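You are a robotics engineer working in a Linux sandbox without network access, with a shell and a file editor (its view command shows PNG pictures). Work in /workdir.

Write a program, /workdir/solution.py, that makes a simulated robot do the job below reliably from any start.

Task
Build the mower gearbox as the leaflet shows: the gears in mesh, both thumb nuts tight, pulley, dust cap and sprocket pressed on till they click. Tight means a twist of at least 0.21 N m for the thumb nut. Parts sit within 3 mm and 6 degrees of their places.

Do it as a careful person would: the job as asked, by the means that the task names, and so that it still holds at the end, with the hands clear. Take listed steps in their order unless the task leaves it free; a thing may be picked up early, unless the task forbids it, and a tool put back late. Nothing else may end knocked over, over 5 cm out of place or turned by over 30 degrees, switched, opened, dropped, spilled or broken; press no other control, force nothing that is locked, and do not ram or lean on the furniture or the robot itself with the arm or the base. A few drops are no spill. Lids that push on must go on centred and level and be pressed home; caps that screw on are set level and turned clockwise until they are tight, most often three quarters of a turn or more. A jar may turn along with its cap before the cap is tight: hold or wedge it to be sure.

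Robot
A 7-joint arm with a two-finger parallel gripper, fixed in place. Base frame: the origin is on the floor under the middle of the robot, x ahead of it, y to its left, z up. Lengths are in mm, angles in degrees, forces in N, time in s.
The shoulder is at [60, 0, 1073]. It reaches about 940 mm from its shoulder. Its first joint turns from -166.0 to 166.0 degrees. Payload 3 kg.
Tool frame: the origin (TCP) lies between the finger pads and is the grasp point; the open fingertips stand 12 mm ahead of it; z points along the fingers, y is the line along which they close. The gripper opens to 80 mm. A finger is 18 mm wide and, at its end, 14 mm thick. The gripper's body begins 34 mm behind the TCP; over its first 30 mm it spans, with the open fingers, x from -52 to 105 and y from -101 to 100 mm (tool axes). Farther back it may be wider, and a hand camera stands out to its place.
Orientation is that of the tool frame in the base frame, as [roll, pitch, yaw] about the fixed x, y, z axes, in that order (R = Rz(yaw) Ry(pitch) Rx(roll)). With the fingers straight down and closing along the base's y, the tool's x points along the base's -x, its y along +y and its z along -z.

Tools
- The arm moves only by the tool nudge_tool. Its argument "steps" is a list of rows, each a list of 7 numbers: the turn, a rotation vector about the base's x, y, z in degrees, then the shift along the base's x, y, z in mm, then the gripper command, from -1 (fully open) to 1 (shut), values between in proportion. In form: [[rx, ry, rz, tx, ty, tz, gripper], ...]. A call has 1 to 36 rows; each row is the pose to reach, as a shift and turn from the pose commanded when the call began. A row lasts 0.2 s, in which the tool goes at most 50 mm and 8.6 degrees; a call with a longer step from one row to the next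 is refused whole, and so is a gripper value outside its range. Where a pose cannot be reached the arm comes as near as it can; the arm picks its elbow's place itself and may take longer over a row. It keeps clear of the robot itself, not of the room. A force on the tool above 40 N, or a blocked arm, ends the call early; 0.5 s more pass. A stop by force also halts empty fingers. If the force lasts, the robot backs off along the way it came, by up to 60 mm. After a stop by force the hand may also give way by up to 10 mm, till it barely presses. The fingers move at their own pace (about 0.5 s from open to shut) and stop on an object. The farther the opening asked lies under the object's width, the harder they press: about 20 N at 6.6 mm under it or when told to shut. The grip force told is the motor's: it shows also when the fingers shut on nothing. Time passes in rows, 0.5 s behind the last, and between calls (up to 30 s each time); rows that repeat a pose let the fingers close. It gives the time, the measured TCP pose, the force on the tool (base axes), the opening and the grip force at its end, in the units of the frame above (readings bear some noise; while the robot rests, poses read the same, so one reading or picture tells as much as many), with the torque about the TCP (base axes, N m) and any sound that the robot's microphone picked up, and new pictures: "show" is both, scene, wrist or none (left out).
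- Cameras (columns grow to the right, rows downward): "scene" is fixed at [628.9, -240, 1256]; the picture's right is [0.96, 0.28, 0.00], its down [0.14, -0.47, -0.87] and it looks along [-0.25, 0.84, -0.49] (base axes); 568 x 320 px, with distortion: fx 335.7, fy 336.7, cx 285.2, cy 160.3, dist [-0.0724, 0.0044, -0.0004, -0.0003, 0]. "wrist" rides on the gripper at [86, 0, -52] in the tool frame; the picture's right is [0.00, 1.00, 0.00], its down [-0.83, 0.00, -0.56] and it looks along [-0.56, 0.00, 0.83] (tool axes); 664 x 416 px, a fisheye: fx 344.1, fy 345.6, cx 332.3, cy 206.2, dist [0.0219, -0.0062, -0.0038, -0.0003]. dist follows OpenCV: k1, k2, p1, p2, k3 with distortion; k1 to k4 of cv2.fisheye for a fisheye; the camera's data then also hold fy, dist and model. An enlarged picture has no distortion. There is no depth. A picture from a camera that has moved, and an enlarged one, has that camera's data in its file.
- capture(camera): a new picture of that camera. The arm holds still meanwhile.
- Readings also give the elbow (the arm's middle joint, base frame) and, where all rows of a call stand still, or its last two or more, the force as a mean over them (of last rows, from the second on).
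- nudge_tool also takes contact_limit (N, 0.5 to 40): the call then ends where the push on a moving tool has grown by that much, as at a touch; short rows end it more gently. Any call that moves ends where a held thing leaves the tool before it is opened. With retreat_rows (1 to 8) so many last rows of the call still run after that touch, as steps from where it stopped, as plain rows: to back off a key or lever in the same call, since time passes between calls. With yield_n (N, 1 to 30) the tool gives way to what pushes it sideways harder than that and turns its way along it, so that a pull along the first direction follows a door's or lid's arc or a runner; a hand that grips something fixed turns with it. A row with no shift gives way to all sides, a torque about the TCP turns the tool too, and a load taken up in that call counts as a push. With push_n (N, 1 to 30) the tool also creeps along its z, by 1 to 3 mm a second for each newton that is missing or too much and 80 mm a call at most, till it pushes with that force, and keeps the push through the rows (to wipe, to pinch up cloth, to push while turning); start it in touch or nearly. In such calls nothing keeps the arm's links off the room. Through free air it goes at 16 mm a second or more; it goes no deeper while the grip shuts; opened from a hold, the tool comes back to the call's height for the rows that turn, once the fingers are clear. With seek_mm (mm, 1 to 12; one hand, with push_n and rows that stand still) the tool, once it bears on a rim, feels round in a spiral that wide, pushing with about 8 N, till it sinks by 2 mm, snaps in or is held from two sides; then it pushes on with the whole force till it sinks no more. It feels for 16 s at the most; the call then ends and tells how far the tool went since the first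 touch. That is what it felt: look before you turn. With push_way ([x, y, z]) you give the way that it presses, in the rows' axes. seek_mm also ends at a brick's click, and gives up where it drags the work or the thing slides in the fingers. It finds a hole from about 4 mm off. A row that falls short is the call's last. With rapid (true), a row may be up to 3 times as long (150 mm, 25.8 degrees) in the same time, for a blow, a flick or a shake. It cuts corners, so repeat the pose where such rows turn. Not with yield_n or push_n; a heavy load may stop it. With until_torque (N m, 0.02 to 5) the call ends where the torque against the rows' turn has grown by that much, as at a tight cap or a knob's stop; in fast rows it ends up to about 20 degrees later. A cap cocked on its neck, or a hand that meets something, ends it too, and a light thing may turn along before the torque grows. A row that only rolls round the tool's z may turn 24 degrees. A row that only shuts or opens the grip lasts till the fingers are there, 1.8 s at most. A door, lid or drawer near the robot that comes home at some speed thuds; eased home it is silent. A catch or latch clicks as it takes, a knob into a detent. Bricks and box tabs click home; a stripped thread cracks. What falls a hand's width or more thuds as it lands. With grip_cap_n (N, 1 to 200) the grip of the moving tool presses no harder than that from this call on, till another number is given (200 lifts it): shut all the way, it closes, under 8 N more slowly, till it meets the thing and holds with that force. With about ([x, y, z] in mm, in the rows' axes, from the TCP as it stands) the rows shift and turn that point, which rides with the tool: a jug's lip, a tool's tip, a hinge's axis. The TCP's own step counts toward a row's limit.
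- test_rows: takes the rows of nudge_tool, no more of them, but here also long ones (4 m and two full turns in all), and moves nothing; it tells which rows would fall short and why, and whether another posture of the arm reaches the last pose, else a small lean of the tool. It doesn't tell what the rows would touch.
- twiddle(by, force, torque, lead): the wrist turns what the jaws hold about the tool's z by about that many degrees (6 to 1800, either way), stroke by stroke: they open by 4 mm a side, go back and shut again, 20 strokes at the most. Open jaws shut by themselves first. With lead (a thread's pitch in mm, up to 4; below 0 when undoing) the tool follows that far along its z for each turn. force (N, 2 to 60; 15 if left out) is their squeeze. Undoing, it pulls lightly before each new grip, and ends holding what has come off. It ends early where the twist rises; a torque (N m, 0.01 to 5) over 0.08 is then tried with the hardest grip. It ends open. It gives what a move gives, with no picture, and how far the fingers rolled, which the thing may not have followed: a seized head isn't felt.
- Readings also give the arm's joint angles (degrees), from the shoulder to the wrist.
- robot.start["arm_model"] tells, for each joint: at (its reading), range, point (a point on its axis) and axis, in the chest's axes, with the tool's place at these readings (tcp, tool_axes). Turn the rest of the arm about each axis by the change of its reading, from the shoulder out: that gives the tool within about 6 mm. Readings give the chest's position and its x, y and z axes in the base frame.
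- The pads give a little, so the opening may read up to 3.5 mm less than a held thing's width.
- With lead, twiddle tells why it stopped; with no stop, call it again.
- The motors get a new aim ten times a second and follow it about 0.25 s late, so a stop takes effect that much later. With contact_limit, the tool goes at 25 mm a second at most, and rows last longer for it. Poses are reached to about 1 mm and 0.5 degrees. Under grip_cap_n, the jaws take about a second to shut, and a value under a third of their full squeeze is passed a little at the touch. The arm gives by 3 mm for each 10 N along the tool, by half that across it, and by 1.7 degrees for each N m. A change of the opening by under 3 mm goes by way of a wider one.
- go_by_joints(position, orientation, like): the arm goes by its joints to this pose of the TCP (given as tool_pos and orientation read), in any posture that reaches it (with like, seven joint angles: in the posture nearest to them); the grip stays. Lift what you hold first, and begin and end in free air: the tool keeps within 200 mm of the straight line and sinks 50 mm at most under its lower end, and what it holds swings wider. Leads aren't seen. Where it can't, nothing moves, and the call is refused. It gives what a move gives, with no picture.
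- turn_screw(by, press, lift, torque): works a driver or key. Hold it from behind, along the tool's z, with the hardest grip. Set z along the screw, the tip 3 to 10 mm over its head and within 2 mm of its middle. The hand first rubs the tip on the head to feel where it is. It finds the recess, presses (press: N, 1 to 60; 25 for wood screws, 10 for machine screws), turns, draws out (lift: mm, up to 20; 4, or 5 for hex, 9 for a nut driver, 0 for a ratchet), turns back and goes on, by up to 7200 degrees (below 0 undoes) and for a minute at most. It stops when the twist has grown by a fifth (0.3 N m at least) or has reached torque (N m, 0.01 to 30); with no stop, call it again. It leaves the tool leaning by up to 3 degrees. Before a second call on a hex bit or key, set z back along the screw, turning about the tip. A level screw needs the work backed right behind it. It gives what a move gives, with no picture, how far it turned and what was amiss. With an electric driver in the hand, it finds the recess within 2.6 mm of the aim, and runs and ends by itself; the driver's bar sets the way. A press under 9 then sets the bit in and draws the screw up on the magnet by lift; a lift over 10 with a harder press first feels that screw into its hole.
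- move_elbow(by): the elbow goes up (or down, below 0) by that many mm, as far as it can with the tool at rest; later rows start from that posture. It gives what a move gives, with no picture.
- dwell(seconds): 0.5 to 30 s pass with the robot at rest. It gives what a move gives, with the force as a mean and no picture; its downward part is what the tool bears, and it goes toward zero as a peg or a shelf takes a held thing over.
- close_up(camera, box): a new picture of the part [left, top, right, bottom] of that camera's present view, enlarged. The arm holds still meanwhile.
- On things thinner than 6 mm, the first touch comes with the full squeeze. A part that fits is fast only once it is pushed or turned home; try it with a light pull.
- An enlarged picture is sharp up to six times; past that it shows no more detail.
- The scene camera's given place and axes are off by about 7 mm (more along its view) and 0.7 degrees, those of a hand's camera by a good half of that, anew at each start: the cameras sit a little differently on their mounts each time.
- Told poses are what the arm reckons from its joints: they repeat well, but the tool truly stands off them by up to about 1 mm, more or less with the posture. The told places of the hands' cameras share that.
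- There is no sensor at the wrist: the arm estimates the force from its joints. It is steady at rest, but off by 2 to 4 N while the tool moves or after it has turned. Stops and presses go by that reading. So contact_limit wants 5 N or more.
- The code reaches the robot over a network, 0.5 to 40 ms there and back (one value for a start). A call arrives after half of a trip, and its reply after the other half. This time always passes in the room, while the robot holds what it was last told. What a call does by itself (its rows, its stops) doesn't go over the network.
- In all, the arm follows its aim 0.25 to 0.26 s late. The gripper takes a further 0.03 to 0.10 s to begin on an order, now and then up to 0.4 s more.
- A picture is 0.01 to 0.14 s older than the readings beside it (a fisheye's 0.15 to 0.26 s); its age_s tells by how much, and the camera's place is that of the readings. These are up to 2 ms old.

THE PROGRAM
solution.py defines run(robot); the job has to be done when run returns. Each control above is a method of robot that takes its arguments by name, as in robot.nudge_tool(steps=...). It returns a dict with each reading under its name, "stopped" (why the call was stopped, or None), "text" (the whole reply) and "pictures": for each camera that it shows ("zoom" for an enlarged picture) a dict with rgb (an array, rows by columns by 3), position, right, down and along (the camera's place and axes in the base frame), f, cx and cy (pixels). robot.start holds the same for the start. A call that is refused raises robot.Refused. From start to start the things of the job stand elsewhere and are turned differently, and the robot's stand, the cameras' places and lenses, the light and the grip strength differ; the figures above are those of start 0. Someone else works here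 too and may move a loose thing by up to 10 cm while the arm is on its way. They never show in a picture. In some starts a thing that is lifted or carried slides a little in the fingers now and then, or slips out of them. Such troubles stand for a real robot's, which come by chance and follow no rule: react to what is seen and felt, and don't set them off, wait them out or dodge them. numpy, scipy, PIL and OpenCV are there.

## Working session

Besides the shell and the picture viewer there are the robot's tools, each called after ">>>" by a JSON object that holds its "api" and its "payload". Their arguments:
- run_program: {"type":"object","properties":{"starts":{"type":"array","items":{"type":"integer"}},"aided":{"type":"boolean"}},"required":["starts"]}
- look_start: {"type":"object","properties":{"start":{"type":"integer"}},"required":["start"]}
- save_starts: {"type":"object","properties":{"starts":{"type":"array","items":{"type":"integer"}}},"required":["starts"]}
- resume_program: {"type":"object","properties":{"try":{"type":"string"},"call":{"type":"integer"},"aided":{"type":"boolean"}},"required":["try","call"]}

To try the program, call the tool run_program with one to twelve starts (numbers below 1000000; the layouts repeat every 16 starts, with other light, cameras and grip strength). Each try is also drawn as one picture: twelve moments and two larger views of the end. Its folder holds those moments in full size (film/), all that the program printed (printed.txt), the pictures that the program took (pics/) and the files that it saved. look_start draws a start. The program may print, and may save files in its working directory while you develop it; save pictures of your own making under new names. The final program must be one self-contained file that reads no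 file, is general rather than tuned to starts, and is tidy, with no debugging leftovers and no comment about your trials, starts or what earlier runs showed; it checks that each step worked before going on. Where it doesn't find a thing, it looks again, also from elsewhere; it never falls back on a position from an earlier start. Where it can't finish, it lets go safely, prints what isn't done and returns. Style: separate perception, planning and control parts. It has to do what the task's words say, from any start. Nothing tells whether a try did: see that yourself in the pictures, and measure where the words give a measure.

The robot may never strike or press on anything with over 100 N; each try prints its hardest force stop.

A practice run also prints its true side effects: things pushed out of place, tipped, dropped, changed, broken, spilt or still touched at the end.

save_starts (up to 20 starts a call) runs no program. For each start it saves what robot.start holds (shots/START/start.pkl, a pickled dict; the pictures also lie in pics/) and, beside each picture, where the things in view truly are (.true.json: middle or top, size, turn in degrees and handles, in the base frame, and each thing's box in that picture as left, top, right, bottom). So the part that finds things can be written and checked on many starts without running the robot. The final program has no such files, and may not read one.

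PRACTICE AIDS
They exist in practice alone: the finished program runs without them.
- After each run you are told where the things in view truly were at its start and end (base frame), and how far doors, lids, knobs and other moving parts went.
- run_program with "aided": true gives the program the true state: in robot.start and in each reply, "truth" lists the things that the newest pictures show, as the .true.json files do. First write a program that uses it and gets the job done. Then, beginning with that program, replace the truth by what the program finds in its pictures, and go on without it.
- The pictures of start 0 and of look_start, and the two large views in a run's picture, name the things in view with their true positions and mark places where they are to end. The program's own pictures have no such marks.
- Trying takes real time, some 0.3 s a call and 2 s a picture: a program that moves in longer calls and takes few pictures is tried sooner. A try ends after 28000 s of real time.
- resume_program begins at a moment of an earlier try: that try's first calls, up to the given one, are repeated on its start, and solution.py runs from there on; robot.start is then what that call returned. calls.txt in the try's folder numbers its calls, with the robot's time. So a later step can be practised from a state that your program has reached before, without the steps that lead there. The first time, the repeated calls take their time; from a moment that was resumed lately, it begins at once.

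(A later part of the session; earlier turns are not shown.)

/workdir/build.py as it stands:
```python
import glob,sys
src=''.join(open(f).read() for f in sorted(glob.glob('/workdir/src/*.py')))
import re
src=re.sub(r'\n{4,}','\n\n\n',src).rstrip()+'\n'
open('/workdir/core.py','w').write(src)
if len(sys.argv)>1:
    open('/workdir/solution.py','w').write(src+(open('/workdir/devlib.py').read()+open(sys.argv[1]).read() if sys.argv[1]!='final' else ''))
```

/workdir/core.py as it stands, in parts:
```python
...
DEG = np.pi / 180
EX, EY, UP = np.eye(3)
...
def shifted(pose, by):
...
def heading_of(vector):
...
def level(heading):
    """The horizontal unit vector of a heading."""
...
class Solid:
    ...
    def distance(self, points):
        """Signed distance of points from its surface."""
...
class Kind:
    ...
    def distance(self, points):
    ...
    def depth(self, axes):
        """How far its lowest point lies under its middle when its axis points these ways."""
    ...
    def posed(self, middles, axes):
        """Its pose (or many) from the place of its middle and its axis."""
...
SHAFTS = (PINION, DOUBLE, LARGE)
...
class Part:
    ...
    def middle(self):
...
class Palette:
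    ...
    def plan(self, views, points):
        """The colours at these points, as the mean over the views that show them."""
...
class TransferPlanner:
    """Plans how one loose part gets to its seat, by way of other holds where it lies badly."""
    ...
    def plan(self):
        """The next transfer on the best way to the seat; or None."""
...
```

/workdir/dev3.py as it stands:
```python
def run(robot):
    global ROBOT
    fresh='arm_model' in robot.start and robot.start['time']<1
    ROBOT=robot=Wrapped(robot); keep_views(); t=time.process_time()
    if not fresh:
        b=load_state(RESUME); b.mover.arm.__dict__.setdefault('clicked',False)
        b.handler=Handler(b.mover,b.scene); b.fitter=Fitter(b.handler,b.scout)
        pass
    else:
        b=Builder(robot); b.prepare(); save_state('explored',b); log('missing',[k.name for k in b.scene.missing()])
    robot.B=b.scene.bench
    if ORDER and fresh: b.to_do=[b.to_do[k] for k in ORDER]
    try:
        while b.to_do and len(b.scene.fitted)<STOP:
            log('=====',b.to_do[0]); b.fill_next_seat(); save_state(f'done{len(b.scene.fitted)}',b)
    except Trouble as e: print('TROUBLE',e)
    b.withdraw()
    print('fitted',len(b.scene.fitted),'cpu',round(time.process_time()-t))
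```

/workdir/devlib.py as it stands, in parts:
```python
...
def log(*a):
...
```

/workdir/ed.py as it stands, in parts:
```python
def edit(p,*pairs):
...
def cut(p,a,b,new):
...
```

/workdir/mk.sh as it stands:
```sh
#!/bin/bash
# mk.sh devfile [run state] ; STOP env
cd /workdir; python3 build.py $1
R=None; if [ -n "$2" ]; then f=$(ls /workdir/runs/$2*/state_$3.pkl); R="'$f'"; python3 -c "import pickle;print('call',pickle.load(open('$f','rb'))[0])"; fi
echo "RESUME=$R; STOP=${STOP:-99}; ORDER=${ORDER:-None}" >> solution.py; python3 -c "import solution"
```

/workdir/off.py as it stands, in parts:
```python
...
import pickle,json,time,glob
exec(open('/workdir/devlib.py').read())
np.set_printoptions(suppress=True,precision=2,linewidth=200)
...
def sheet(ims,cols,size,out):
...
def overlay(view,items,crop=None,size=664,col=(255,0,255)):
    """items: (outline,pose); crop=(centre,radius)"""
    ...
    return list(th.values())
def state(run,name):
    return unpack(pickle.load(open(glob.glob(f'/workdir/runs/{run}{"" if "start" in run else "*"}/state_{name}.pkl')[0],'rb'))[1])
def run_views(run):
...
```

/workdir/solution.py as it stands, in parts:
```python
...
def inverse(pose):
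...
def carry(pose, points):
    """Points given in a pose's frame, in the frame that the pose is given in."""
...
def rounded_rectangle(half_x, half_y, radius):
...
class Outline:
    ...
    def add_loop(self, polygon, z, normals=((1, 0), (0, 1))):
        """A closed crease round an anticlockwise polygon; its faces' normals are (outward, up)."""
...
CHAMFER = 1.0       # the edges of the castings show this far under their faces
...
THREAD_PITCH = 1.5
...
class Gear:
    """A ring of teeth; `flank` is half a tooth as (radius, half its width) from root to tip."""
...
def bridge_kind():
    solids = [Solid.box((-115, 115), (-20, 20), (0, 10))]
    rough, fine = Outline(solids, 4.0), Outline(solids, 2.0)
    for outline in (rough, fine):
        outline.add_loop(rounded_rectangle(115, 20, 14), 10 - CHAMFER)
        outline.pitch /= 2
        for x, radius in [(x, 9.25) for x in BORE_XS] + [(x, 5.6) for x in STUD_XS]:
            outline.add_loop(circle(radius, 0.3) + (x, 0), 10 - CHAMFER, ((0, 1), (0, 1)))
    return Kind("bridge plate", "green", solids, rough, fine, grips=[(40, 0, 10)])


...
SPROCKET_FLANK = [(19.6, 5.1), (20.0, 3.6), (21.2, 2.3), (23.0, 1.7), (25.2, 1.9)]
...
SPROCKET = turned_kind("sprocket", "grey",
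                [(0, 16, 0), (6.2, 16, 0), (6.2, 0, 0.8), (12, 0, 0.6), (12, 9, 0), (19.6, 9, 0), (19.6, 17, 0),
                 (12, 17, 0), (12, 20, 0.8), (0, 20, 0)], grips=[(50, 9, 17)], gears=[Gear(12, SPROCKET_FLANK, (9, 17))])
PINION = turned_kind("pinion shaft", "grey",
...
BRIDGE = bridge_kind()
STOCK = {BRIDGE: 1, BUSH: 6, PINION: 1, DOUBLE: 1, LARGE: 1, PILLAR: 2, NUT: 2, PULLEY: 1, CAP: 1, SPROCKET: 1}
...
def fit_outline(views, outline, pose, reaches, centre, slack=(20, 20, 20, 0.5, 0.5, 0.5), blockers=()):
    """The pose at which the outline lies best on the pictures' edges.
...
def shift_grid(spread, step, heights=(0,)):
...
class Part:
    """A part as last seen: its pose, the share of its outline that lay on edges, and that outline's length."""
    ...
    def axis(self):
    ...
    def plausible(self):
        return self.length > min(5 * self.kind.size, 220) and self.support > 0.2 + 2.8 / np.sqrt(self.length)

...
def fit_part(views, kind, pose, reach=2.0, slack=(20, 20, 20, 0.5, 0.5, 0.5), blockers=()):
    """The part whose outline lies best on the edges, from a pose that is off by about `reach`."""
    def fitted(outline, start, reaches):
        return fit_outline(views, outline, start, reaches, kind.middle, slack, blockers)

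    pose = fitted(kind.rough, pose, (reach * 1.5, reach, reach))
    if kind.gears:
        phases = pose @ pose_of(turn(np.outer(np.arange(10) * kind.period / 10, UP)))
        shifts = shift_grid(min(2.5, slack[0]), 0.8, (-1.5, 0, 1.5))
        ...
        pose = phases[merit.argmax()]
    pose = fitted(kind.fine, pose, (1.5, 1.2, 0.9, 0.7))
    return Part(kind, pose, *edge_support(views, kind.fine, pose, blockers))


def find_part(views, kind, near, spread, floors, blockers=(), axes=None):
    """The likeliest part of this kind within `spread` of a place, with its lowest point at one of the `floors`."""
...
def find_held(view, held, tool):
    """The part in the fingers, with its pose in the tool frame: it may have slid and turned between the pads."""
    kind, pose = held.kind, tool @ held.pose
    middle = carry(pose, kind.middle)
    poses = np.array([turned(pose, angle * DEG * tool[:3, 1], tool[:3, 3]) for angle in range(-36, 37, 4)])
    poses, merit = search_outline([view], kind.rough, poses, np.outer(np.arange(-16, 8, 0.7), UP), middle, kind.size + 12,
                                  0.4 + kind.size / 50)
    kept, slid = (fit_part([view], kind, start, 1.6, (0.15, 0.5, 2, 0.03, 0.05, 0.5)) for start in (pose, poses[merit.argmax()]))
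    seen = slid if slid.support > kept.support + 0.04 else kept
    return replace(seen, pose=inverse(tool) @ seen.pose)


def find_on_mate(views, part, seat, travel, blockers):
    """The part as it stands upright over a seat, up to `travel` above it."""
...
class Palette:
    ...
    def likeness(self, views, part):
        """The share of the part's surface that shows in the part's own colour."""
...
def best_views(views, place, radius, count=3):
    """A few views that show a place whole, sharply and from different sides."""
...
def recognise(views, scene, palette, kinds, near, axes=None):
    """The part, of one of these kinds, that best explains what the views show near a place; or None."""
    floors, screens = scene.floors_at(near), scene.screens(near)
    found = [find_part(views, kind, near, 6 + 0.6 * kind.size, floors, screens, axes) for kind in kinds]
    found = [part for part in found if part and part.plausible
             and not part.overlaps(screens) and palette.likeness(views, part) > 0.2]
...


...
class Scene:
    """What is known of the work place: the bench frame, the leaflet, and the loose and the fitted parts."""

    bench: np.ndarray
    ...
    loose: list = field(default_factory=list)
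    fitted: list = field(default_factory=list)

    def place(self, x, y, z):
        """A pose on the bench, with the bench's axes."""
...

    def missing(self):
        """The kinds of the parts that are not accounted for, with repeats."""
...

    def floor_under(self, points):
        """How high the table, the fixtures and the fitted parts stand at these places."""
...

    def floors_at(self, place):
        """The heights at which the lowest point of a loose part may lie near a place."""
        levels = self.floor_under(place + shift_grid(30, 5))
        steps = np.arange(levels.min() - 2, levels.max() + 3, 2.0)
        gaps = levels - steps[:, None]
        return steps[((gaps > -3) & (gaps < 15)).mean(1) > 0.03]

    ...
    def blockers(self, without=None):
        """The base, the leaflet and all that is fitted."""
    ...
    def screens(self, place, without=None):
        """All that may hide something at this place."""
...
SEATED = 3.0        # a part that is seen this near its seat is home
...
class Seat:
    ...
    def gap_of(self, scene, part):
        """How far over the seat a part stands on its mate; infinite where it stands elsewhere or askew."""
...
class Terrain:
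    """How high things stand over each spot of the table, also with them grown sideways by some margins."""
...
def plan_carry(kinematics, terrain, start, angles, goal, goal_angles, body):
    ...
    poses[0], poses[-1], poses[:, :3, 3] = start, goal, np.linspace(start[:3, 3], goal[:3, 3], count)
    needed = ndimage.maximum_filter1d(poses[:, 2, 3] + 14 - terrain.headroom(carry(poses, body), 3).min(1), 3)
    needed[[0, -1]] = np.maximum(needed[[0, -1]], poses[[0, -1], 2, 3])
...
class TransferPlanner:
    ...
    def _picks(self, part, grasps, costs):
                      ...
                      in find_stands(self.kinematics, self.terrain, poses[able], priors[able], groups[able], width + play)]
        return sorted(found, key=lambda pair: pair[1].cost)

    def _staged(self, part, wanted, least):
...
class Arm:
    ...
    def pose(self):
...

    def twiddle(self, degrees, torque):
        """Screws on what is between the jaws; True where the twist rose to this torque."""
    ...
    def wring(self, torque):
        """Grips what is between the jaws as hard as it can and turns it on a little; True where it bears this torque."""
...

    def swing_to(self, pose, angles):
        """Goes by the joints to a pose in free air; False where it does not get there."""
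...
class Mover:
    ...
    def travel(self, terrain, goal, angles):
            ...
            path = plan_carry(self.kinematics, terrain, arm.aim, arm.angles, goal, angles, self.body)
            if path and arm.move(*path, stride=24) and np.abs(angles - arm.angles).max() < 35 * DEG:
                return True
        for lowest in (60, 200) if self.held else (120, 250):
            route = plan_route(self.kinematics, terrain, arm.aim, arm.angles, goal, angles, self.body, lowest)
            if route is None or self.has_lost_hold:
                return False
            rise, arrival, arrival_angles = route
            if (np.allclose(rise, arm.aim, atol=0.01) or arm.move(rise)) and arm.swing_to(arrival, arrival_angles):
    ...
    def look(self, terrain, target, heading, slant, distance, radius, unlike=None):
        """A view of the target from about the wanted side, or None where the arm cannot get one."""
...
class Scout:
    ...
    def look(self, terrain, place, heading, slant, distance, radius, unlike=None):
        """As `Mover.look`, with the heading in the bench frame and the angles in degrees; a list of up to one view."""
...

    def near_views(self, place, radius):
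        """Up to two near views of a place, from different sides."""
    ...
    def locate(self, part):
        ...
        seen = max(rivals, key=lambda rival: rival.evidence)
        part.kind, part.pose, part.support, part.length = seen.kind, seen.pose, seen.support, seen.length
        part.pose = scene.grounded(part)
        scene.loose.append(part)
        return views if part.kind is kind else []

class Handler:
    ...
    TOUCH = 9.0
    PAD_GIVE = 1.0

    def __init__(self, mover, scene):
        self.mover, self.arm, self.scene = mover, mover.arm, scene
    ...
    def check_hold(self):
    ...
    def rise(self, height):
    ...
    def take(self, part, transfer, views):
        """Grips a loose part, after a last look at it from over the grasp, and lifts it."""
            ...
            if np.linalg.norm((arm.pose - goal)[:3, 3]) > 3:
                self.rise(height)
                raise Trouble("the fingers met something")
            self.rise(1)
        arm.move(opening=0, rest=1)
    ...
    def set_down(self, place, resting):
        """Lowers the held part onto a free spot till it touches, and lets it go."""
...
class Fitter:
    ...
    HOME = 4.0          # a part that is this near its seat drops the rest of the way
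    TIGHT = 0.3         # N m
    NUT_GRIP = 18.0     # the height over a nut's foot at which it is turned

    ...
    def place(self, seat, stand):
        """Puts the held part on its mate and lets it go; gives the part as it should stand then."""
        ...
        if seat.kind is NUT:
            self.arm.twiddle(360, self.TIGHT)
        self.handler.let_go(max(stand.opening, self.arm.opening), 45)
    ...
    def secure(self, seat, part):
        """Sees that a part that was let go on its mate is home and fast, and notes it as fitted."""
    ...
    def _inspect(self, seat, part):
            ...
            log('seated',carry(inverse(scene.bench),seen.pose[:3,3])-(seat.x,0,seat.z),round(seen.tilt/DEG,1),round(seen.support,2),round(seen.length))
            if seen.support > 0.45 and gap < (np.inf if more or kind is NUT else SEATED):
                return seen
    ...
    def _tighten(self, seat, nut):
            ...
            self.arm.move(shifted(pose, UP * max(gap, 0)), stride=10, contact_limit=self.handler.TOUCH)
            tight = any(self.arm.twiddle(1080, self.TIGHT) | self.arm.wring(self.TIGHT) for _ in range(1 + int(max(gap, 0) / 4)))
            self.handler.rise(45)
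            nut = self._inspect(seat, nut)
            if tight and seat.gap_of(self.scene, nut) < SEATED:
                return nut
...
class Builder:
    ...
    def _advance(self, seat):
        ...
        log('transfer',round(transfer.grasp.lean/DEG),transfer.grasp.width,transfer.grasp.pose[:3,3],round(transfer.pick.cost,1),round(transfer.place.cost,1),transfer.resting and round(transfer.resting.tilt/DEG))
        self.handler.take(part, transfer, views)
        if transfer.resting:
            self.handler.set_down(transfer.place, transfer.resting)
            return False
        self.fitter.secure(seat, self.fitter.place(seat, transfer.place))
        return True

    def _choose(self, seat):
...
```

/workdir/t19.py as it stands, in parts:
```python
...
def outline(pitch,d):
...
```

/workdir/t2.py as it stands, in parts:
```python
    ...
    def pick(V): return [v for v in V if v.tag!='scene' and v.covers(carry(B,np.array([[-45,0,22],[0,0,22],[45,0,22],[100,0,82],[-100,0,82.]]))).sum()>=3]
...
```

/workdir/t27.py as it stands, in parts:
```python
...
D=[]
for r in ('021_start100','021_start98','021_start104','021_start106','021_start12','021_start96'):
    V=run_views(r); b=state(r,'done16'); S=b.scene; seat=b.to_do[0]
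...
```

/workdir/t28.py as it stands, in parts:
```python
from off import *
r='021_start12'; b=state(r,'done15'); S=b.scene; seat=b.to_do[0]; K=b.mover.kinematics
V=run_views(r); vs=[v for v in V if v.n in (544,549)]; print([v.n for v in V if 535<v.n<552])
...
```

```bash
cd /workdir && export OMP_NUM_THREADS=1 OPENBLAS_NUM_THREADS=1; cat ed.py; cat > /tmp/e.py <<'E'
import sys; sys.path.insert(0,'/workdir')
from ed import *
edit('b_models',("(12, 9, 0), (19.6, 9, 0), (19.6, 17, 0),\n                 (12, 17, 0), (12, 20, 0.8), (0, 20, 0)], grips=[(50, 9, 17)], gears=[Gear(12, SPROCKET_FLANK, (9, 17))])",
 "(12, 8, 0), (19.6, 8, 0), (19.6, 15.8, 0),\n                 (12, 15.8, 0), (12, 20, 0.8), (0, 20, 0)], grips=[(50, 8, 16)], gears=[Gear(12, SPROCKET_FLANK, (8, 15.8))])"))
edit('c3_parts',("return self.length > min(5 * self.kind.size, 220) and self.support > 0.2 + 2.8 / np.sqrt(self.length)",
 "return self.support * self.length > min(2.5 * self.kind.size, 85) and self.support > 0.2 + 2.8 / np.sqrt(self.length)"),
 ("np.arange(-16, 8, 0.7)","np.arange(-16, 12, 0.7)"))
edit('c4_survey',("""    floors, screens = scene.floors_at(near), scene.screens(near)
    found = [find_part(views, kind, near, 6 + 0.6 * kind.size, floors, screens, axes) for kind in kinds]
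""","""    screens = scene.screens(near)
    found = [find_part(views, kind, near, 6 + 0.6 * kind.size, scene.floors_at(near, max(30, 0.8 * kind.size)), screens, axes)
             for kind in kinds]
"""))
edit('c5_scene',('''    def floors_at(self, place):
        """The heights at which the lowest point of a loose part may lie near a place."""
        levels = self.floor_under(place + shift_grid(30, 5))''','''    def floors_at(self, place, reach):
        """The heights at which the lowest point of a loose part may lie within `reach` of a place."""
        levels = self.floor_under(place + shift_grid(reach, 5))'''),
 ("((gaps > -3) & (gaps < 15)).mean(1) > 0.03","((gaps > -3) & (gaps < 15)).sum(1) > 3"),
 ("    fitted: list = field(default_factory=list)\n","    fitted: list = field(default_factory=list)\n    failed_picks: list = field(default_factory=list)\n"),
 ("the bench frame, the leaflet, and the loose and the fitted parts.","the bench frame, the leaflet, the parts, and tool poses that failed."))
edit('d2_paths',("    needed = ndimage.maximum_filter1d(","    poses[1:-1, 2, 3] = min(start[2, 3], goal[2, 3])\n    needed = ndimage.maximum_filter1d("),
 ("+ 14 - terrain","+ 22 - terrain"))
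edit('d3_grasps',('''        return sorted(found, key=lambda pair: pair[1].cost)
''','''        for (_, stand), failed in itertools.product(found, self.scene.failed_picks):
            stand.cost += 3 * (np.abs(stand.pose - failed)[:3] < (0.3, 0.3, 0.3, 12)).all()
        return sorted(found, key=lambda pair: pair[1].cost)
'''))
cut('e1_arm',"    def twiddle(self","    def swing_to(",'''    def twiddle(self, degrees, squeeze, torque):
        """Screws what is between the jaws on (or off, below 0); True where the twist rose to this torque."""
        self.reading = self.robot.twiddle(by=degrees, force=squeeze, torque=torque, lead=THREAD_PITCH * np.sign(degrees))
        self.aim, self.opening = self.pose, self.width
        return "rose to the torque" in str(self.reading["stopped"])

''')
edit('e2_mover',("stride=24","stride=18"),("(60, 200) if self.held else (120, 250)","(60, 200) if self.held else (120, 60, 250)"),
 ("""            if route is None or self.has_lost_hold:
                return False
""","""            if route is None or self.has_lost_hold:
                continue
"""))
cut('e3_scout',"    def near_views(self","        part.kind, part.pose, part.support",'''    def near_views(self, place, radius, sides=(-135, -45), slant=26):
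        """Views of a place from up to two sides, from near by where the arm gets there."""
        terrain, views = Terrain(self.scene), []
        for side in sides:
            unlike = views[0].eye if views else None
            views += (self.look(terrain, place, side, slant, 130 + radius, radius, unlike)
                      or self.look(terrain, place, side, slant + 15, 280 + radius, radius, unlike))
        return views

    def _identify(self, part, views):
        """The missing part that the views show where this one was thought to lie; or None."""
        scene, kind = self.scene, part.kind
        seen = fit_part(views, kind, part.pose, 2.5, blockers=scene.screens(part.middle))
        rivals = [seen] if seen.plausible and self.palette.likeness(views, seen) > 0.2 else []
        if not rivals or seen.support < 0.72:
            kinds = [other for other in STOCK if other.colour == kind.colour and other in scene.missing()]
            rivals += filter(None, [recognise(views, scene, self.palette, kinds, part.middle)])
        return max(rivals, key=lambda rival: rival.evidence, default=None)

    def locate(self, part):
        """Looks closely at a loose part, in doubt from more sides, and notes what lies there.

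        Gives the views if it is such a part.
        """
        scene, kind, views = self.scene, part.kind, []
        for sides, slant in (((-135, -45), 26), ((-90, -180), 38)):
            views += self.near_views(part.middle, kind.size + 35, sides, slant)
            scene.loose.remove(part)
            seen = self._identify(part, views) if views else None
            scene.loose.append(part)
            if seen and seen.support > 0.47:
                break
        if not seen:
            scene.loose.remove(part)
            return []
''')
edit('e3_scout',("        scene.loose.append(part)\n        return views if part.kind is kind","        return views if part.kind is kind"))
edit('e4_handler',("""        self.rise(height)
        self.check_hold()
""","""        self.rise(self.LIFT)
        self.check_hold()
"""),("    PAD_GIVE = 1.0\n","    PAD_GIVE = 1.0\n    LIFT = 28.0\n"))
edit('e5_fitter',("self.arm.twiddle(360, self.TIGHT)","self.arm.twiddle(360, 15, self.TIGHT)"),
 ("    TIGHT = 0.3         # N m\n","    TIGHT = 0.33        # N m\n    NUT_HOME = 1.2      # a nut that is seen this near its seat bears on the bridge\n"),
 ("if seen.support > 0.45 and gap","if seen.plausible and gap"),
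 ("            tight = any(self.arm.twiddle(1080, self.TIGHT) | self.arm.wring(self.TIGHT) for _ in range(1 + int(max(gap, 0) / 4)))\n",
  "            tight = any(self.arm.twiddle(1080, 60, self.TIGHT) for _ in range(1 + int(max(gap, 0) / 2.5)))\n            PROBE(self)\n"),
 ("if tight and seat.gap_of(self.scene, nut) < SEATED","if tight and seat.gap_of(self.scene, nut) < self.NUT_HOME"))
edit('f_builder',("""        self.handler.take(part, transfer, views)
        if transfer.resting:
            self.handler.set_down(transfer.place, transfer.resting)
            return False
        self.fitter.secure(seat, self.fitter.place(seat, transfer.place))
        return True
""","""        self.scene.failed_picks.append(transfer.pick.pose)
        self.handler.take(part, transfer, views)
        if transfer.resting:
            self.handler.set_down(transfer.place, transfer.resting)
        else:
            self.fitter.secure(seat, self.fitter.place(seat, transfer.place))
        self.scene.failed_picks.pop()
        return not transfer.resting
"""))
E
python3 /tmp/e.py; cat >> devlib.py <<'E'
def PROBE(f):
    if os.environ.get('NOPROBE') or not globals().get('PROBING'): return
    a=f.arm
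    log('probe again',a.twiddle(300,60,0.33)); log('probe back',a.twiddle(-120,60,0.5)); log('probe retight',a.twiddle(600,60,0.33))
    for t in (0.45,0.6,0.8): log('probe',t,a.twiddle(200,60,t))
E
sed -i 's/b=load_state(RESUME);/b=load_state(RESUME); b.scene.__dict__.setdefault("failed_picks",[]);/' dev3.py
sed -i 's/^def state(run,name):/def state(run,name):\n    b=state0(run,name); b.scene.__dict__.setdefault("failed_picks",[]); return b\ndef state0(run,name):/' off.py
ORDER='[6,7,8,12,13]' ./mk.sh dev3.py; echo "PROBING=True" >> solution.py
cat > t29.py <<'E'
from off import *
import sys,collections
for r in ('021_start100','021_start96'):
    V=run_views(r); b=state(r,'done8'); S=b.scene; p=[p for p in S.loose if p.kind is BRIDGE][0]; S.loose.remove(p)
    k=[i for i,v in enumerate(V) if '_line_up' in v.tag and v.held.kind is BRIDGE][0]
    t=time.time(); q=b.scout._identify(p,V[k-3:k-1]); print(carry(inverse(S.bench),p.middle),carry(inverse(S.bench),q.middle),q.support,time.time()-t)
    v=V[k]; h=find_held(v,v.held,v.tool); print(h.middle-v.held.middle,h.axis-v.held.axis,h.support)
E
timeout 400 python3 t29.py
```

```text
def edit(p,*pairs):
    p='/workdir/src/'+p; s=open(p).read()
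    for a,b in pairs:
        assert a in s,(p,a); s=s.replace(a,b)
    open(p,'w').write(s)
def cut(p,a,b,new):
    p='/workdir/src/'+p; s=open(p).read(); i=s.index(a); j=s.index(b,i) if b else len(s)
    open(p,'w').write(s[:i]+new+s[j:])Traceback (most recent call last):
  File "/tmp/e.py", line 3, in <module>
    edit('b_models',("(12, 9, 0), (19.6, 9, 0), (19.6, 17, 0),\n                 (12, 17, 0), (12, 20, 0.8), (0, 20, 0)], grips=[(50, 9, 17)], gears=[Gear(12, SPROCKET_FLANK, (9, 17))])",
    ~~~~^^^^^^^^^^^^^^^^^^^^^^^^^^^^^^^^^^^^^^^^^^^^^^^^^^^^^^^^^^^^^^^^^^^^^^^^^^^^^^^^^^^^^^^^^^^^^^^^^^^^^^^^^^^^^^^^^^^^^^^^^^^^^^^^^^^^^^^^^^^^^^^^^^^^^^^^^^^^^^^^^^^^^^^^^^^^^^^^^^^
     "(12, 8, 0), (19.6, 8, 0), (19.6, 15.8, 0),\n                 (12, 15.8, 0), (12, 20, 0.8), (0, 20, 0)], grips=[(50, 8, 16)], gears=[Gear(12, SPROCKET_FLANK, (8, 15.8))])"))
     ^^^^^^^^^^^^^^^^^^^^^^^^^^^^^^^^^^^^^^^^^^^^^^^^^^^^^^^^^^^^^^^^^^^^^^^^^^^^^^^^^^^^^^^^^^^^^^^^^^^^^^^^^^^^^^^^^^^^^^^^^^^^^^^^^^^^^^^^^^^^^^^^^^^^^^^^^^^^^^^^^^^^^^^^^^^^^
  File "/workdir/ed.py", line 2, in edit
    p='/workdir/src/'+p; s=open(p).read()
                           ~~~~^^^
FileNotFoundError: [Errno 2] No such file or directory: '/workdir/src/b_models'
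Traceback (most recent call last):
  File "/workdir/t29.py", line 6, in <module>
    t=time.time(); q=b.scout._identify(p,V[k-3:k-1]); print(carry(inverse(S.bench),p.middle),carry(inverse(S.bench),q.middle),q.support,time.time()-t)
                     ^^^^^^^^^^^^^^^^^
AttributeError: 'Scout' object has no attribute '_identify'
```

```bash
cd /workdir && export OMP_NUM_THREADS=1 OPENBLAS_NUM_THREADS=1; sed -i "s#p='/workdir/src/'+p;#p='/workdir/src/'+p.removesuffix('.py')+'.py';#" ed.py; python3 /tmp/e.py && ORDER='[6,7,8,12,13]' ./mk.sh dev3.py && echo "PROBING=True" >> solution.py; timeout 400 python3 t29.py
```

```text
[   0.21 -150.17    8.84] [   0.13 -150.68   17.11] 0.5131923707491008 1.6392710208892822
[1.13 0.06 0.83] [-0.15  0.    0.01] 0.6410207196989288
[   0.17 -149.92    8.27] [   0.03 -150.7    16.99] 0.4987073842399791 0.793311595916748
[ 0.56  0.05 -5.38] [-0.07  0.    0.  ] 0.42131029637200673
```

```bash
cd /workdir && export OMP_NUM_THREADS=1 OPENBLAS_NUM_THREADS=1; cat > t29.py <<'E'
from off import *
ims=[]
for r in ('021_start100','021_start96'):
    V=run_views(r); b=state(r,'done8'); S=b.scene; p=[p for p in S.loose if p.kind is BRIDGE][0]; S.loose.remove(p)
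    k=[i for i,v in enumerate(V) if '_line_up' in v.tag and v.held.kind is BRIDGE][0]
    q=b.scout._identify(p,V[k-3:k-1]); print(q.support,q.tilt/DEG,heading_of((inverse(S.bench)@q.pose)[:3,0])/DEG)
    q2=fit_part(V[k-3:k-1],BRIDGE,q.pose,2.5); print(q2.support)
    ims+=[overlay(v,[(BRIDGE.fine,q.pose)]) for v in V[k-3:k-1]]
    v=V[k]
    for dz in (6,8.5,10):
        s=fit_part([v],BRIDGE,shifted(v.tool@v.held.pose,dz*UP),1.6,(0.15,0.5,2,0.03,0.05,0.5)); print(dz,s.middle-carry(v.tool,v.held.middle),s.tilt/DEG,s.support,s.length)
sheet(ims[:2],2,700,'v/a.png')
E
timeout 400 python3 t29.py
```

```text
0.5131923707491008 12.636661463479566 179.91967185762738
0.5129996275457523
6 [-0.27 -0.27  7.25] 0.5830276419153358 0.7209871589993798 109.66666666666667
8.5 [-0.29 -0.32  7.7 ] 0.06585030805290693 0.7440886167241125 111.0
10 [-0.18 -0.17 10.15] 1.7654517380631765 0.47212966689264985 110.0
0.4987073842399791 13.20680694143491 179.9617197946505
0.5004979619243326
6 [-0.23 -0.2   7.12] 1.3077636007552806 0.677909337781653 104.00000000000001
8.5 [-0.05 -0.03  9.45] 1.050051355925793 0.49157096940091394 95.33333333333334
10 [-0.08 -0.09  9.89] 0.6573563901543148 0.4945499820556101 101.33333333333333
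```

View /workdir/v/a.png

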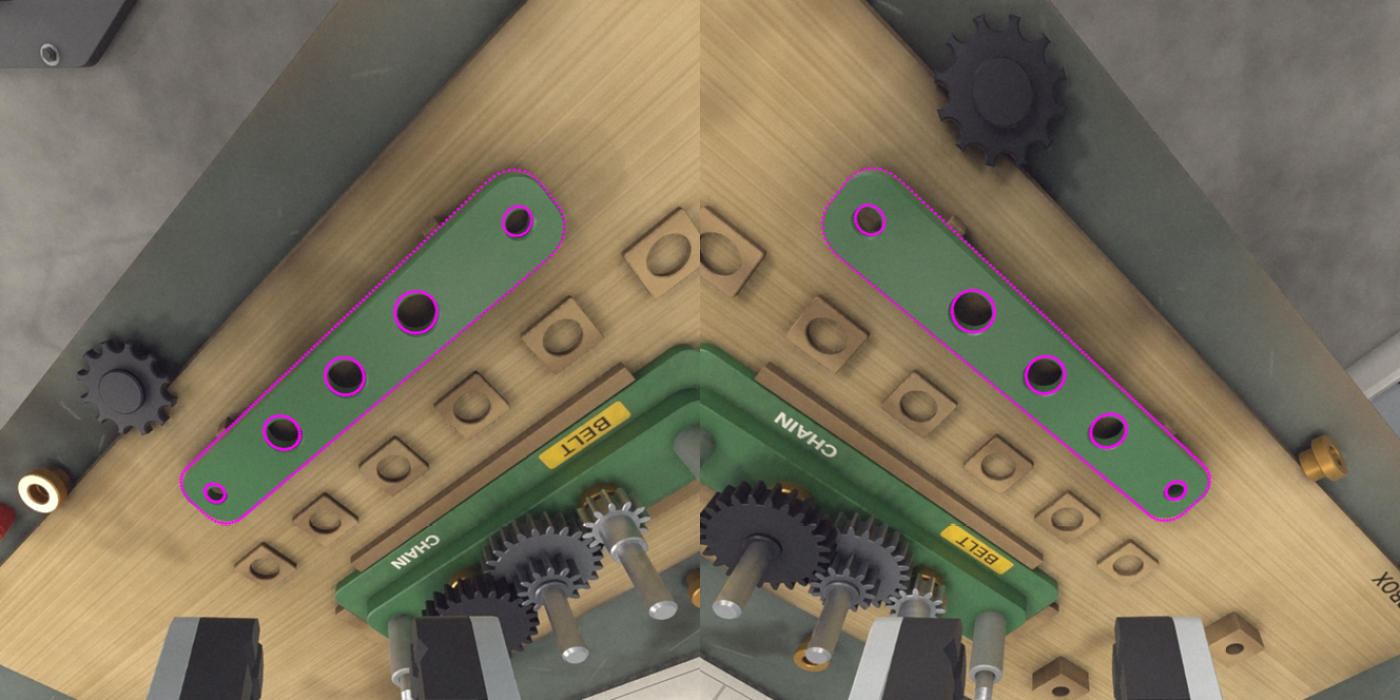

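```bash
cd /workdir && export OMP_NUM_THREADS=1 OPENBLAS_NUM_THREADS=1; cat > /tmp/e.py <<'E'
import sys; sys.path.insert(0,'/workdir')
from ed import *
edit('b_models',("        outline.add_loop(rounded_rectangle(115, 20, 14), 10 - CHAMFER)\n","        outline.add_loop(rounded_rectangle(115, 20, 14), 10 - CHAMFER)\n        outline.add_loop(rounded_rectangle(115, 20, 14), CHAMFER, ((1, 0), (0, -1)))\n"))
edit('c3_parts',("""    kept, slid = (fit_part([view], kind, start, 1.6, (0.15, 0.5, 2, 0.03, 0.05, 0.5)) for start in (pose, poses[merit.argmax()]))
    seen = slid if slid.support > kept.support + 0.04 else kept
""","""    starts = [pose, poses[merit.argmax()], *shifted(pose, np.outer((-9, -6, -3, 3, 6), UP))]
    kept, *others = (fit_part([view], kind, start, 1.6, (0.15, 0.5, 2, 0.03, 0.05, 0.5)) for start in starts)
    slid = max(others, key=lambda part: part.evidence)
    seen = slid if slid.evidence > 1.1 * kept.evidence and slid.support > kept.support + 0.04 else kept
"""))
E
python3 /tmp/e.py && ORDER='[6,7,8,12,13]' ./mk.sh dev3.py && echo "PROBING=True" >> solution.py; cat > t29.py <<'E'
from off import *
for r in ('021_start100','021_start96','021_start98','021_start12','021_start104','021_start106','020_start3'):
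    V=run_views(r); b=state(r,'done8'); S=b.scene; p=[p for p in S.loose if p.kind is BRIDGE][0]; S.loose.remove(p)
    k=[i for i,v in enumerate(V) if '_line_up' in v.tag and v.held.kind is BRIDGE][0]
    S0=replace(S,fitted=[]); sw=[v for v in V if '_sweep' in v.tag][:15]; g=recognise(best_views(sw,p.middle,90),S0,b.scout.palette,[BRIDGE],p.middle+(8,5,0))
    q=b.scout._identify(p,V[k-3:k-1]); print(r,'sweep',carry(inverse(S.bench),g.middle).round(1),round(g.tilt/DEG),round(g.support,2),'near',carry(inverse(S.bench),q.middle).round(1),round(q.support,2),round(q.tilt/DEG,1),end=' ')
    v=V[k]; h=find_held(v,v.held,v.tool); print('held',h.middle-v.held.middle,round(h.axis[0],2),round(h.support,2),end=' ')
    s=find_on_mate([V[k+1]],Part(BRIDGE,S.place(0,0,62)),S.place(0,0,62),36,S.blockers()); print('seat',carry(inverse(S.bench),s.pose[:3,3]),round(s.support,2),s.plausible)
    o=[]
    for v in V:
        if '_line_up' in v.tag:
            h=find_held(v,v.held,v.tool); e=h.middle-v.held.middle
            if abs(e[2])>1.6 or abs(h.axis-v.held.axis).max()>.035 or h.support<.5: o.append(f'{h.kind.name[:5]} {e[2]:.1f} {(h.axis-v.held.axis)[0]:.2f} s{h.support:.2f}')
    print('   ',o,flush=True)
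E
timeout 560 python3 t29.py
```

```text
021_start100 sweep [   0.  -150.1   17.2] 1 0.76 near [   0.1 -150.5   17. ] 0.52 15.4 held [-0.01  0.37 -7.25] -0.01 0.72 seat [ 0.39 -0.38 61.87] 0.86 True
    ['pilla 2.2 -0.05 s0.60', 'bridg -7.2 -0.01 s0.72']
021_start96 sweep [  -0.1 -150.1   16.9] 0 0.81 near [   0.1 -150.1   17. ] 0.89 0.3 held [ 0.    0.29 -7.12] -0.02 0.68 seat [ 0.04 -0.71 62.27] 0.9 True
    ['pilla 1.7 -0.03 s0.59', 'bridg -7.1 -0.02 s0.68']
021_start98 sweep [   0.2 -149.8   16.6] 3 0.78 near [   0.1 -150.    17.2] 0.87 0.3 held [ 0.01 -0.72 -0.48] 0.0 0.86 seat [ 0.13  0.2  62.47] 0.85 True
    ['bush 2.6 0.02 s0.77']
021_start12 sweep [   0.3 -149.8   17.4] 4 0.75 near [   0.2 -149.8   16.8] 0.93 0.1 held [-0.04 -0.55 -0.59] 0.01 0.87 seat [-0.02  0.47 62.21] 0.89 True
    ['bush 2.3 0.02 s0.73', 'pilla 1.1 -0.06 s0.56']
021_start104 sweep [   0.3 -150.    17. ] 0 0.54 near [  -0.1 -133.2   16.9] 0.78 0.6 held [ 0.01 -0.35 -0.25] -0.0 0.91 seat [ 0.09  0.65 61.79] 0.82 True
    []
021_start106 sweep [  -0.1 -150.    16.6] 0 0.87 near [  -0.1 -149.9   16.9] 0.92 0.2 held [ 0.04 -0.36  0.54] -0.0 0.9 seat [ 0.02  0.59 61.94] 0.9 True
    ['sproc -2.0 0.01 s0.62']
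020_start3 sweep [   0.  -150.1   18.1] 0 0.84 near [  -0.  -149.9   18.2] 0.89 0.4 held [ 0.    0.76 -1.02] -0.0 0.93 seat [ 0.04  0.87 63.28] 0.89 True
    ['sproc -1.9 -0.01 s0.46']
```

```bash
cd /workdir && export OMP_NUM_THREADS=1 OPENBLAS_NUM_THREADS=1; cat > /tmp/e.py <<'E'
import sys; sys.path.insert(0,'/workdir')
from ed import *
edit('c3_parts',("""    def fitted(outline, start, reaches):
        return fit_outline(views, outline, start, reaches, kind.middle, slack, blockers)

    pose = fitted(kind.rough, pose, (reach * 1.5, reach, reach))
""","""    unrolled = slack if kind.round else (*slack[:3], 1e-3, *slack[4:])
    pose = fit_outline(views, kind.rough, pose, (reach * 1.5, reach, reach), kind.middle, unrolled, blockers)
"""),("    pose = fitted(kind.fine, pose, (1.5, 1.2, 0.9, 0.7))","    pose = fit_outline(views, kind.fine, pose, (1.5, 1.2, 0.9, 0.7), kind.middle, slack, blockers)"))
E
python3 /tmp/e.py && ORDER='[6,7,8,12,13]' ./mk.sh dev3.py && echo "PROBING=True" >> solution.py; sed -i "s/for r in (.*/for r in ('021_start100',):/" t29.py; timeout 300 python3 t29.py;  sed -n '/===== bridge/,/===== bush/p' runs/021_start104/log.txt | sed -n '/^locate/,/^seated/p' | cut -c1-170
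```

```text
021_start100 sweep [   0.  -150.1   17.2] 1 0.76 near [   0.2 -150.2   17.2] 0.86 0.4 held [-0.01  0.37 -7.24] -0.01 0.72 seat [ 0.39 -0.39 61.88] 0.86 True
    ['pilla 2.2 -0.05 s0.60', 'bridg -7.2 -0.01 s0.72']
locate bridge plate [   0. -151.   17.] [ 0.06  0.06 -0.03] 0.48 12 2
transfer 0 40 [ 0.  0. 17.] 4.8 0.3 None
#438 813s go_by_  p=[  -0.4 -160.6  120.1] F=[0.4 2.5 0.3] w=27.6 
#439 814s nudge_2  p=[  -0.  -160.4   63.2] F=[1.7 1.8 0.9] w=27.6 
#440 815s nudge_2  p=[  -0.  -160.4   63.2] F=[1.8 2.3 0.5] w=45.4 
#443 818s nudge_4 {'contact_limit': 9.0} p=[   0.1 -153.2   28.8] F=[-1.7  1.3 -0.6] w=45.4 
#444 824s nudge_1  p=[   0.1 -153.3   29.3] F=[-3.4  1.3  2.4] w=16.3 
#445 825s nudge_1  p=[   0.3 -153.2   28.6] F=[-2.7 -0.6  1.5] w=46.4 
#446 826s nudge_3  p=[   0.3 -161.2   62.6] F=[-1.1  0.5 -1.9] w=46.4 
TROUBLE the fingers did not close on the part
#447 829s nudge_2  p=[   0.1 -160.8  119.9] F=[-2.1 -1.4 -1. ] w=46.4 
#448 833s go_by_  p=[ -26.1 -176.5  216.6] F=[-1.8  0.2 -1.6] w=46.4 
#451 837s go_by_  p=[  26.  -176.7  216. ] F=[-3.7 -0.9 -0.4] w=46.4 
locate bridge plate [  -0. -133.   17.] [12.29 12.57  0.2 ] 0.78 1 2
transfer 0 40 [ 0.    0.   13.25] 5.4 0.3 None
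#454 842s go_by_  p=[   0.3 -132.1  120. ] F=[-1.6 -0.4  0.9] w=46.4 
#455 843s nudge_2  p=[   0.3 -133.3   60.1] F=[-2.8 -0.4  0.8] w=46.4 
#456 844s nudge_2  p=[   0.3 -133.3   60. ] F=[-3.  -0.5  0.4] w=54.3 
#459 848s nudge_4 {'contact_limit': 9.0} p=[   0.1 -132.3   24.9] F=[-0.4  0.1  0.6] w=54.3 
#460 849s nudge_1  p=[  -0.2 -132.4   24.8] F=[ 0.6 -0.7  0.8] w=39.9 
#461 850s nudge_3  p=[  -0.2 -132.8   59.6] F=[ 1.4 -1.  -4.7] w=39.9 
#462 853s nudge_12  p=[  0.4   0.2 143.4] F=[ 0.4 -0.7 -3.1] w=39.9 
held [ 0.01 -0.35 -0.25] [-0.  0.  0.] 0.91 112
mate [0. 0. 0.]
#465 857s nudge_8  p=[ -0.2  -0.2 114.1] F=[ 0.8 -0.7 -2.6] w=39.9 
#466 863s nudge_30 {'push_n': 8} p=[ 0.4  0.2 74.7] F=[ 1.9 -2.5  5.2] w=39.9 mean force: [-0.58, -2.21, 2.72]
gap -0.5
#467 864s nudge_1  p=[ 0.4  0.2 74.9] F=[ 1.1 -1.2 -0.8] w=47.9 
#468 866s nudge_3  p=[  0.3  -1.  115.6] F=[ 0.4 -0.3 -3.2] w=47.9 
seated [ 0.09  0.65 -0.21] 0.4 0.82 159
```

```bash
cd /workdir && export OMP_NUM_THREADS=1 OPENBLAS_NUM_THREADS=1
mkdir -p snap; cp core.py snap/core.py; cp off.py snap/; cat > snap/t30.py <<'E'
from off import *
import sys
run=sys.argv[1]; rng=np.random.default_rng(int(sys.argv[2]))
def chain(b,p,seat):
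    S=b.scene; out=[]; t=time.time()
    for k in range(6):
        r=TransferPlanner(b.mover.kinematics,S,p,S.place(seat.x,0,seat.z)).plan()
        if r is None: out.append('NONE'); break
        out.append(f'L{r.grasp.lean/DEG:.0f}g{r.grasp.cost:.1f}')
        if not r.resting: break
        out.append(f't{r.resting.tilt/DEG:.0f}'); S.loose.remove(p); p=r.resting; S.loose.append(p)
    else: out.append('LOOP')
    return ' '.join(out)+f' {time.time()-t:.0f}s'
for n in (3,4,5,6,9,12,14,15,16):
    b=state(run,f'done{n}'); kind=b.to_do[0].kind; pool=[]
    tilts=np.arange(181); h=kind.depth(UP*np.cos(tilts*DEG)[:,None])+(kind.weight_z-kind.middle[2])*np.cos(tilts*DEG)
    rests=[t for t in tilts if t>0 and h[t]<=h[max(t-3,0):t+4].min() and not (t==180 and (kind in SHAFTS or kind.ends_alike))]
    for t in rests:
      for rep in range(int(sys.argv[3])):
        b=state(run,f'done{n}'); S=b.scene; seat=b.to_do[0]
        S.loose.remove([p for p in S.loose if p.kind is kind][0])
        while True:
            xy=rng.uniform((-400,-235),(400,130)); axis=level(rng.uniform(0,6.28))*np.sin(t*DEG)+UP*np.cos(t*DEG)
            p=Part(kind,kind.posed(carry(S.bench,(*xy,100)),axis)); pts=carry(p.pose,kind.skin); fl=S.floor_under(pts)
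            p.pose=shifted(p.pose,-UP*(pts[:,2]-fl).min())
            low=carry(p.pose,kind.skin)[:,2].min()
            if abs(low-fl.min())<1 and all(s.distance(carry(p.pose,kind.skin)).min()>0 for s in S.blockers()+[s for q in S.loose for s in q.solids]): break
        S.loose.append(p)
        print(kind.name[:7],t,xy.round(),round(np.linalg.norm((p.middle-b.mover.kinematics.shoulder)[:2])),chain(b,p,seat),flush=True)
E
cd snap; nohup timeout 5000 python3 t30.py 021_start98 1 2 > ../v/t30a.txt 2>&1 &
sleep 45; cat /workdir/v/t30a.txt; tail -3 /workdir/solution.py
```

```text
pinion  101 [262. -86.] 559 NONE 17s
pinion  101 [-237. -139.] 614 NONE 6s
double  33 [-176.  -58.] 649 L0g1.2 13s
    print('fitted',len(b.scene.fitted),'cpu',round(time.process_time()-t))
RESUME=None; STOP=99; ORDER=[6,7,8,12,13]
PROBING=True
```

>>> {"api": "run_program", "payload": {"starts": [100,96,12], "aided": true}}

```text
start 100: the program ran to its end; ended at 2024 s after 324 calls; force stops 0; side effects: none; picture: runs/022_start100/film.png
truly, at the start (base frame, mm): flanged bush middle [588.0, 482.0, 763.0], turned 89.0 degrees; flanged bush middle [180.0, 534.0, 752.0], turned -30.0 degrees; flanged bush middle [423.0, 290.0, 751.0], turned 69.0 degrees; flanged bush middle [288.0, 646.0, 763.0], turned 40.0 degrees; flanged bush middle [239.0, 588.0, 763.0], turned 172.0 degrees; flanged bush middle [513.0, 711.0, 749.0], turned 62.0 degrees; pinion shaft middle [241.0, 453.0, 782.0], turned 32.0 degrees; double gear shaft middle [138.0, 593.0, 796.0], turned 145.0 degrees; large gear shaft middle [153.0, 803.0, 782.0], turned 75.0 degrees; pillar middle [492.0, 624.0, 774.0], turned 29.0 degrees; pillar middle [486.0, 216.0, 760.0], turned 147.0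 degrees; bridge plate middle [339.0, 467.0, 771.0], turned -45.0 degrees; thumb nut middle [737.0, 422.0, 764.0], turned 22.0 degrees; thumb nut middle [670.0, 456.0, 764.0], turned -134.0 degrees; belt pulley middle [595.0, 560.0, 764.0], turned 141.0 degrees; dust cap middle [453.0, 246.0, 750.0], turned -100.0 degrees
truly, at the end (base frame, mm): flanged bush middle [588.0, 481.0, 763.0], turned 89.0 degrees; flanged bush middle [180.0, 534.0, 751.0], turned -26.0 degrees; flanged bush middle [422.0, 289.0, 750.0], turned 68.0 degrees; flanged bush middle [288.0, 645.0, 763.0], turned 40.0 degrees; flanged bush middle [239.0, 588.0, 763.0], turned 171.0 degrees; flanged bush middle [513.0, 711.0, 749.0], turned 62.0 degrees; pinion shaft middle [241.0, 453.0, 782.0], turned 32.0 degrees; double gear shaft middle [139.0, 592.0, 796.0], turned 145.0 degrees; large gear shaft middle [153.0, 803.0, 782.0], turned 75.0 degrees; pillar middle [376.0, 643.0, 796.0], turned 58.0 degrees; pillar middle [516.0, 500.0, 796.0], turned -154.0 degrees; bridge plate middle [446.0, 572.0, 821.0], turned -45.0 degrees; thumb nut middle [517.0, 501.0, 836.0], turned 153.0 degrees; thumb nut middle [376.0, 643.0, 836.0], turned -47.0 degrees; belt pulley middle [596.0, 559.0, 764.0], turned 141.0 degrees; dust cap middle [453.0, 246.0, 750.0], turned -100.0 degrees
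fitted 5 cpu 128

start 96: the program ran to its end; ended at 968 s after 255 calls; force stops 0; side effects: none; picture: runs/022_start96/film.png
truly, at the start (base frame, mm): flanged bush middle [188.0, 789.0, 763.0], turned 134.0 degrees; flanged bush middle [328.0, 767.0, 763.0], turned -165.0 degrees; flanged bush middle [557.0, 661.0, 749.0], turned -42.0 degrees; flanged bush middle [272.0, 643.0, 763.0], turned 108.0 degrees; flanged bush middle [469.0, 340.0, 763.0], turned 36.0 degrees; flanged bush middle [578.0, 204.0, 763.0], turned 150.0 degrees; pinion shaft middle [179.0, 582.0, 796.0], turned -178.0 degrees; double gear shaft middle [398.0, 797.0, 782.0], turned 138.0 degrees; large gear shaft middle [208.0, 682.0, 796.0], turned -45.0 degrees; pillar middle [505.0, 644.0, 774.0], turned 102.0 degrees; pillar middle [738.0, 419.0, 774.0], turned -22.0 degrees; bridge plate middle [339.0, 467.0, 771.0], turned -45.0 degrees; thumb nut middle [551.0, 576.0, 764.0], turned -1.0 degrees; thumb nut middle [668.0, 493.0, 764.0], turned -77.0 degrees; belt pulley middle [344.0, 361.0, 756.0], turned 79.0 degrees; dust cap middle [221.0, 474.0, 750.0], turned -94.0 degrees
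truly, at the end (base frame, mm): flanged bush middle [188.0, 789.0, 763.0], turned 134.0 degrees; flanged bush middle [328.0, 767.0, 763.0], turned -165.0 degrees; flanged bush middle [557.0, 661.0, 749.0], turned -42.0 degrees; flanged bush middle [272.0, 643.0, 763.0], turned 108.0 degrees; flanged bush middle [470.0, 339.0, 763.0], turned 36.0 degrees; flanged bush middle [578.0, 204.0, 763.0], turned 150.0 degrees; pinion shaft middle [179.0, 582.0, 796.0], turned -178.0 degrees; double gear shaft middle [398.0, 797.0, 782.0], turned 138.0 degrees; large gear shaft middle [209.0, 682.0, 796.0], turned -45.0 degrees; pillar middle [375.0, 643.0, 796.0], turned 131.0 degrees; pillar middle [516.0, 501.0, 796.0], turned -2.0 degrees; bridge plate middle [445.0, 572.0, 821.0], turned -45.0 degrees; thumb nut middle [516.0, 501.0, 836.0], turned -52.0 degrees; thumb nut middle [375.0, 643.0, 836.0], turned 69.0 degrees; belt pulley middle [343.0, 360.0, 756.0], turned 79.0 degrees; dust cap middle [221.0, 474.0, 750.0], turned -94.0 degrees
fitted 5 cpu 104

start 12: the program ran to its end; ended at 1677 s after 257 calls; force stops 0; side effects: none; picture: runs/022_start12/film.png
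truly, at the start (base frame, mm): flanged bush middle [379.0, 296.0, 763.0], turned -65.0 degrees; flanged bush middle [450.0, 265.0, 763.0], turned -40.0 degrees; flanged bush middle [461.0, 696.0, 749.0], turned -42.0 degrees; flanged bush middle [153.0, 487.0, 749.0], turned -179.0 degrees; flanged bush middle [392.0, 668.0, 763.0], turned 7.0 degrees; flanged bush middle [474.0, 592.0, 763.0], turned -158.0 degrees; pinion shaft middle [267.0, 789.0, 796.0], turned 120.0 degrees; double gear shaft middle [170.0, 817.0, 782.0], turned -180.0 degrees; large gear shaft middle [173.0, 647.0, 796.0], turned -45.0 degrees; pillar middle [556.0, 598.0, 760.0], turned -51.0 degrees; pillar middle [691.0, 457.0, 760.0], turned -62.0 degrees; bridge plate middle [304.0, 431.0, 771.0], turned -45.0 degrees; thumb nut middle [551.0, 521.0, 764.0], turned 17.0 degrees; thumb nut middle [641.0, 388.0, 764.0], turned 69.0 degrees; belt pulley middle [286.0, 344.0, 756.0], turned 80.0 degrees; dust cap middle [192.0, 408.0, 750.0], turned 165.0 degrees
truly, at the end (base frame, mm): flanged bush middle [379.0, 295.0, 763.0], turned -65.0 degrees; flanged bush middle [450.0, 265.0, 763.0], turned -40.0 degrees; flanged bush middle [461.0, 696.0, 749.0], turned -42.0 degrees; flanged bush middle [153.0, 487.0, 749.0], turned -179.0 degrees; flanged bush middle [393.0, 668.0, 763.0], turned 7.0 degrees; flanged bush middle [475.0, 591.0, 763.0], turned -158.0 degrees; pinion shaft middle [268.0, 789.0, 796.0], turned 120.0 degrees; double gear shaft middle [170.0, 817.0, 782.0], turned -180.0 degrees; large gear shaft middle [174.0, 647.0, 796.0], turned -45.0 degrees; pillar middle [341.0, 607.0, 796.0], turned -25.0 degrees; pillar middle [481.0, 465.0, 796.0], turned -56.0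 degrees; bridge plate middle [411.0, 536.0, 821.0], turned -46.0 degrees; thumb nut middle [481.0, 465.0, 836.0], turned 14.0 degrees; thumb nut middle [341.0, 608.0, 836.0], turned -131.0 degrees; belt pulley middle [284.0, 343.0, 755.0], turned 79.0 degrees; dust cap middle [192.0, 408.0, 750.0], turned 165.0 degrees
fitted 5 cpu 94
```

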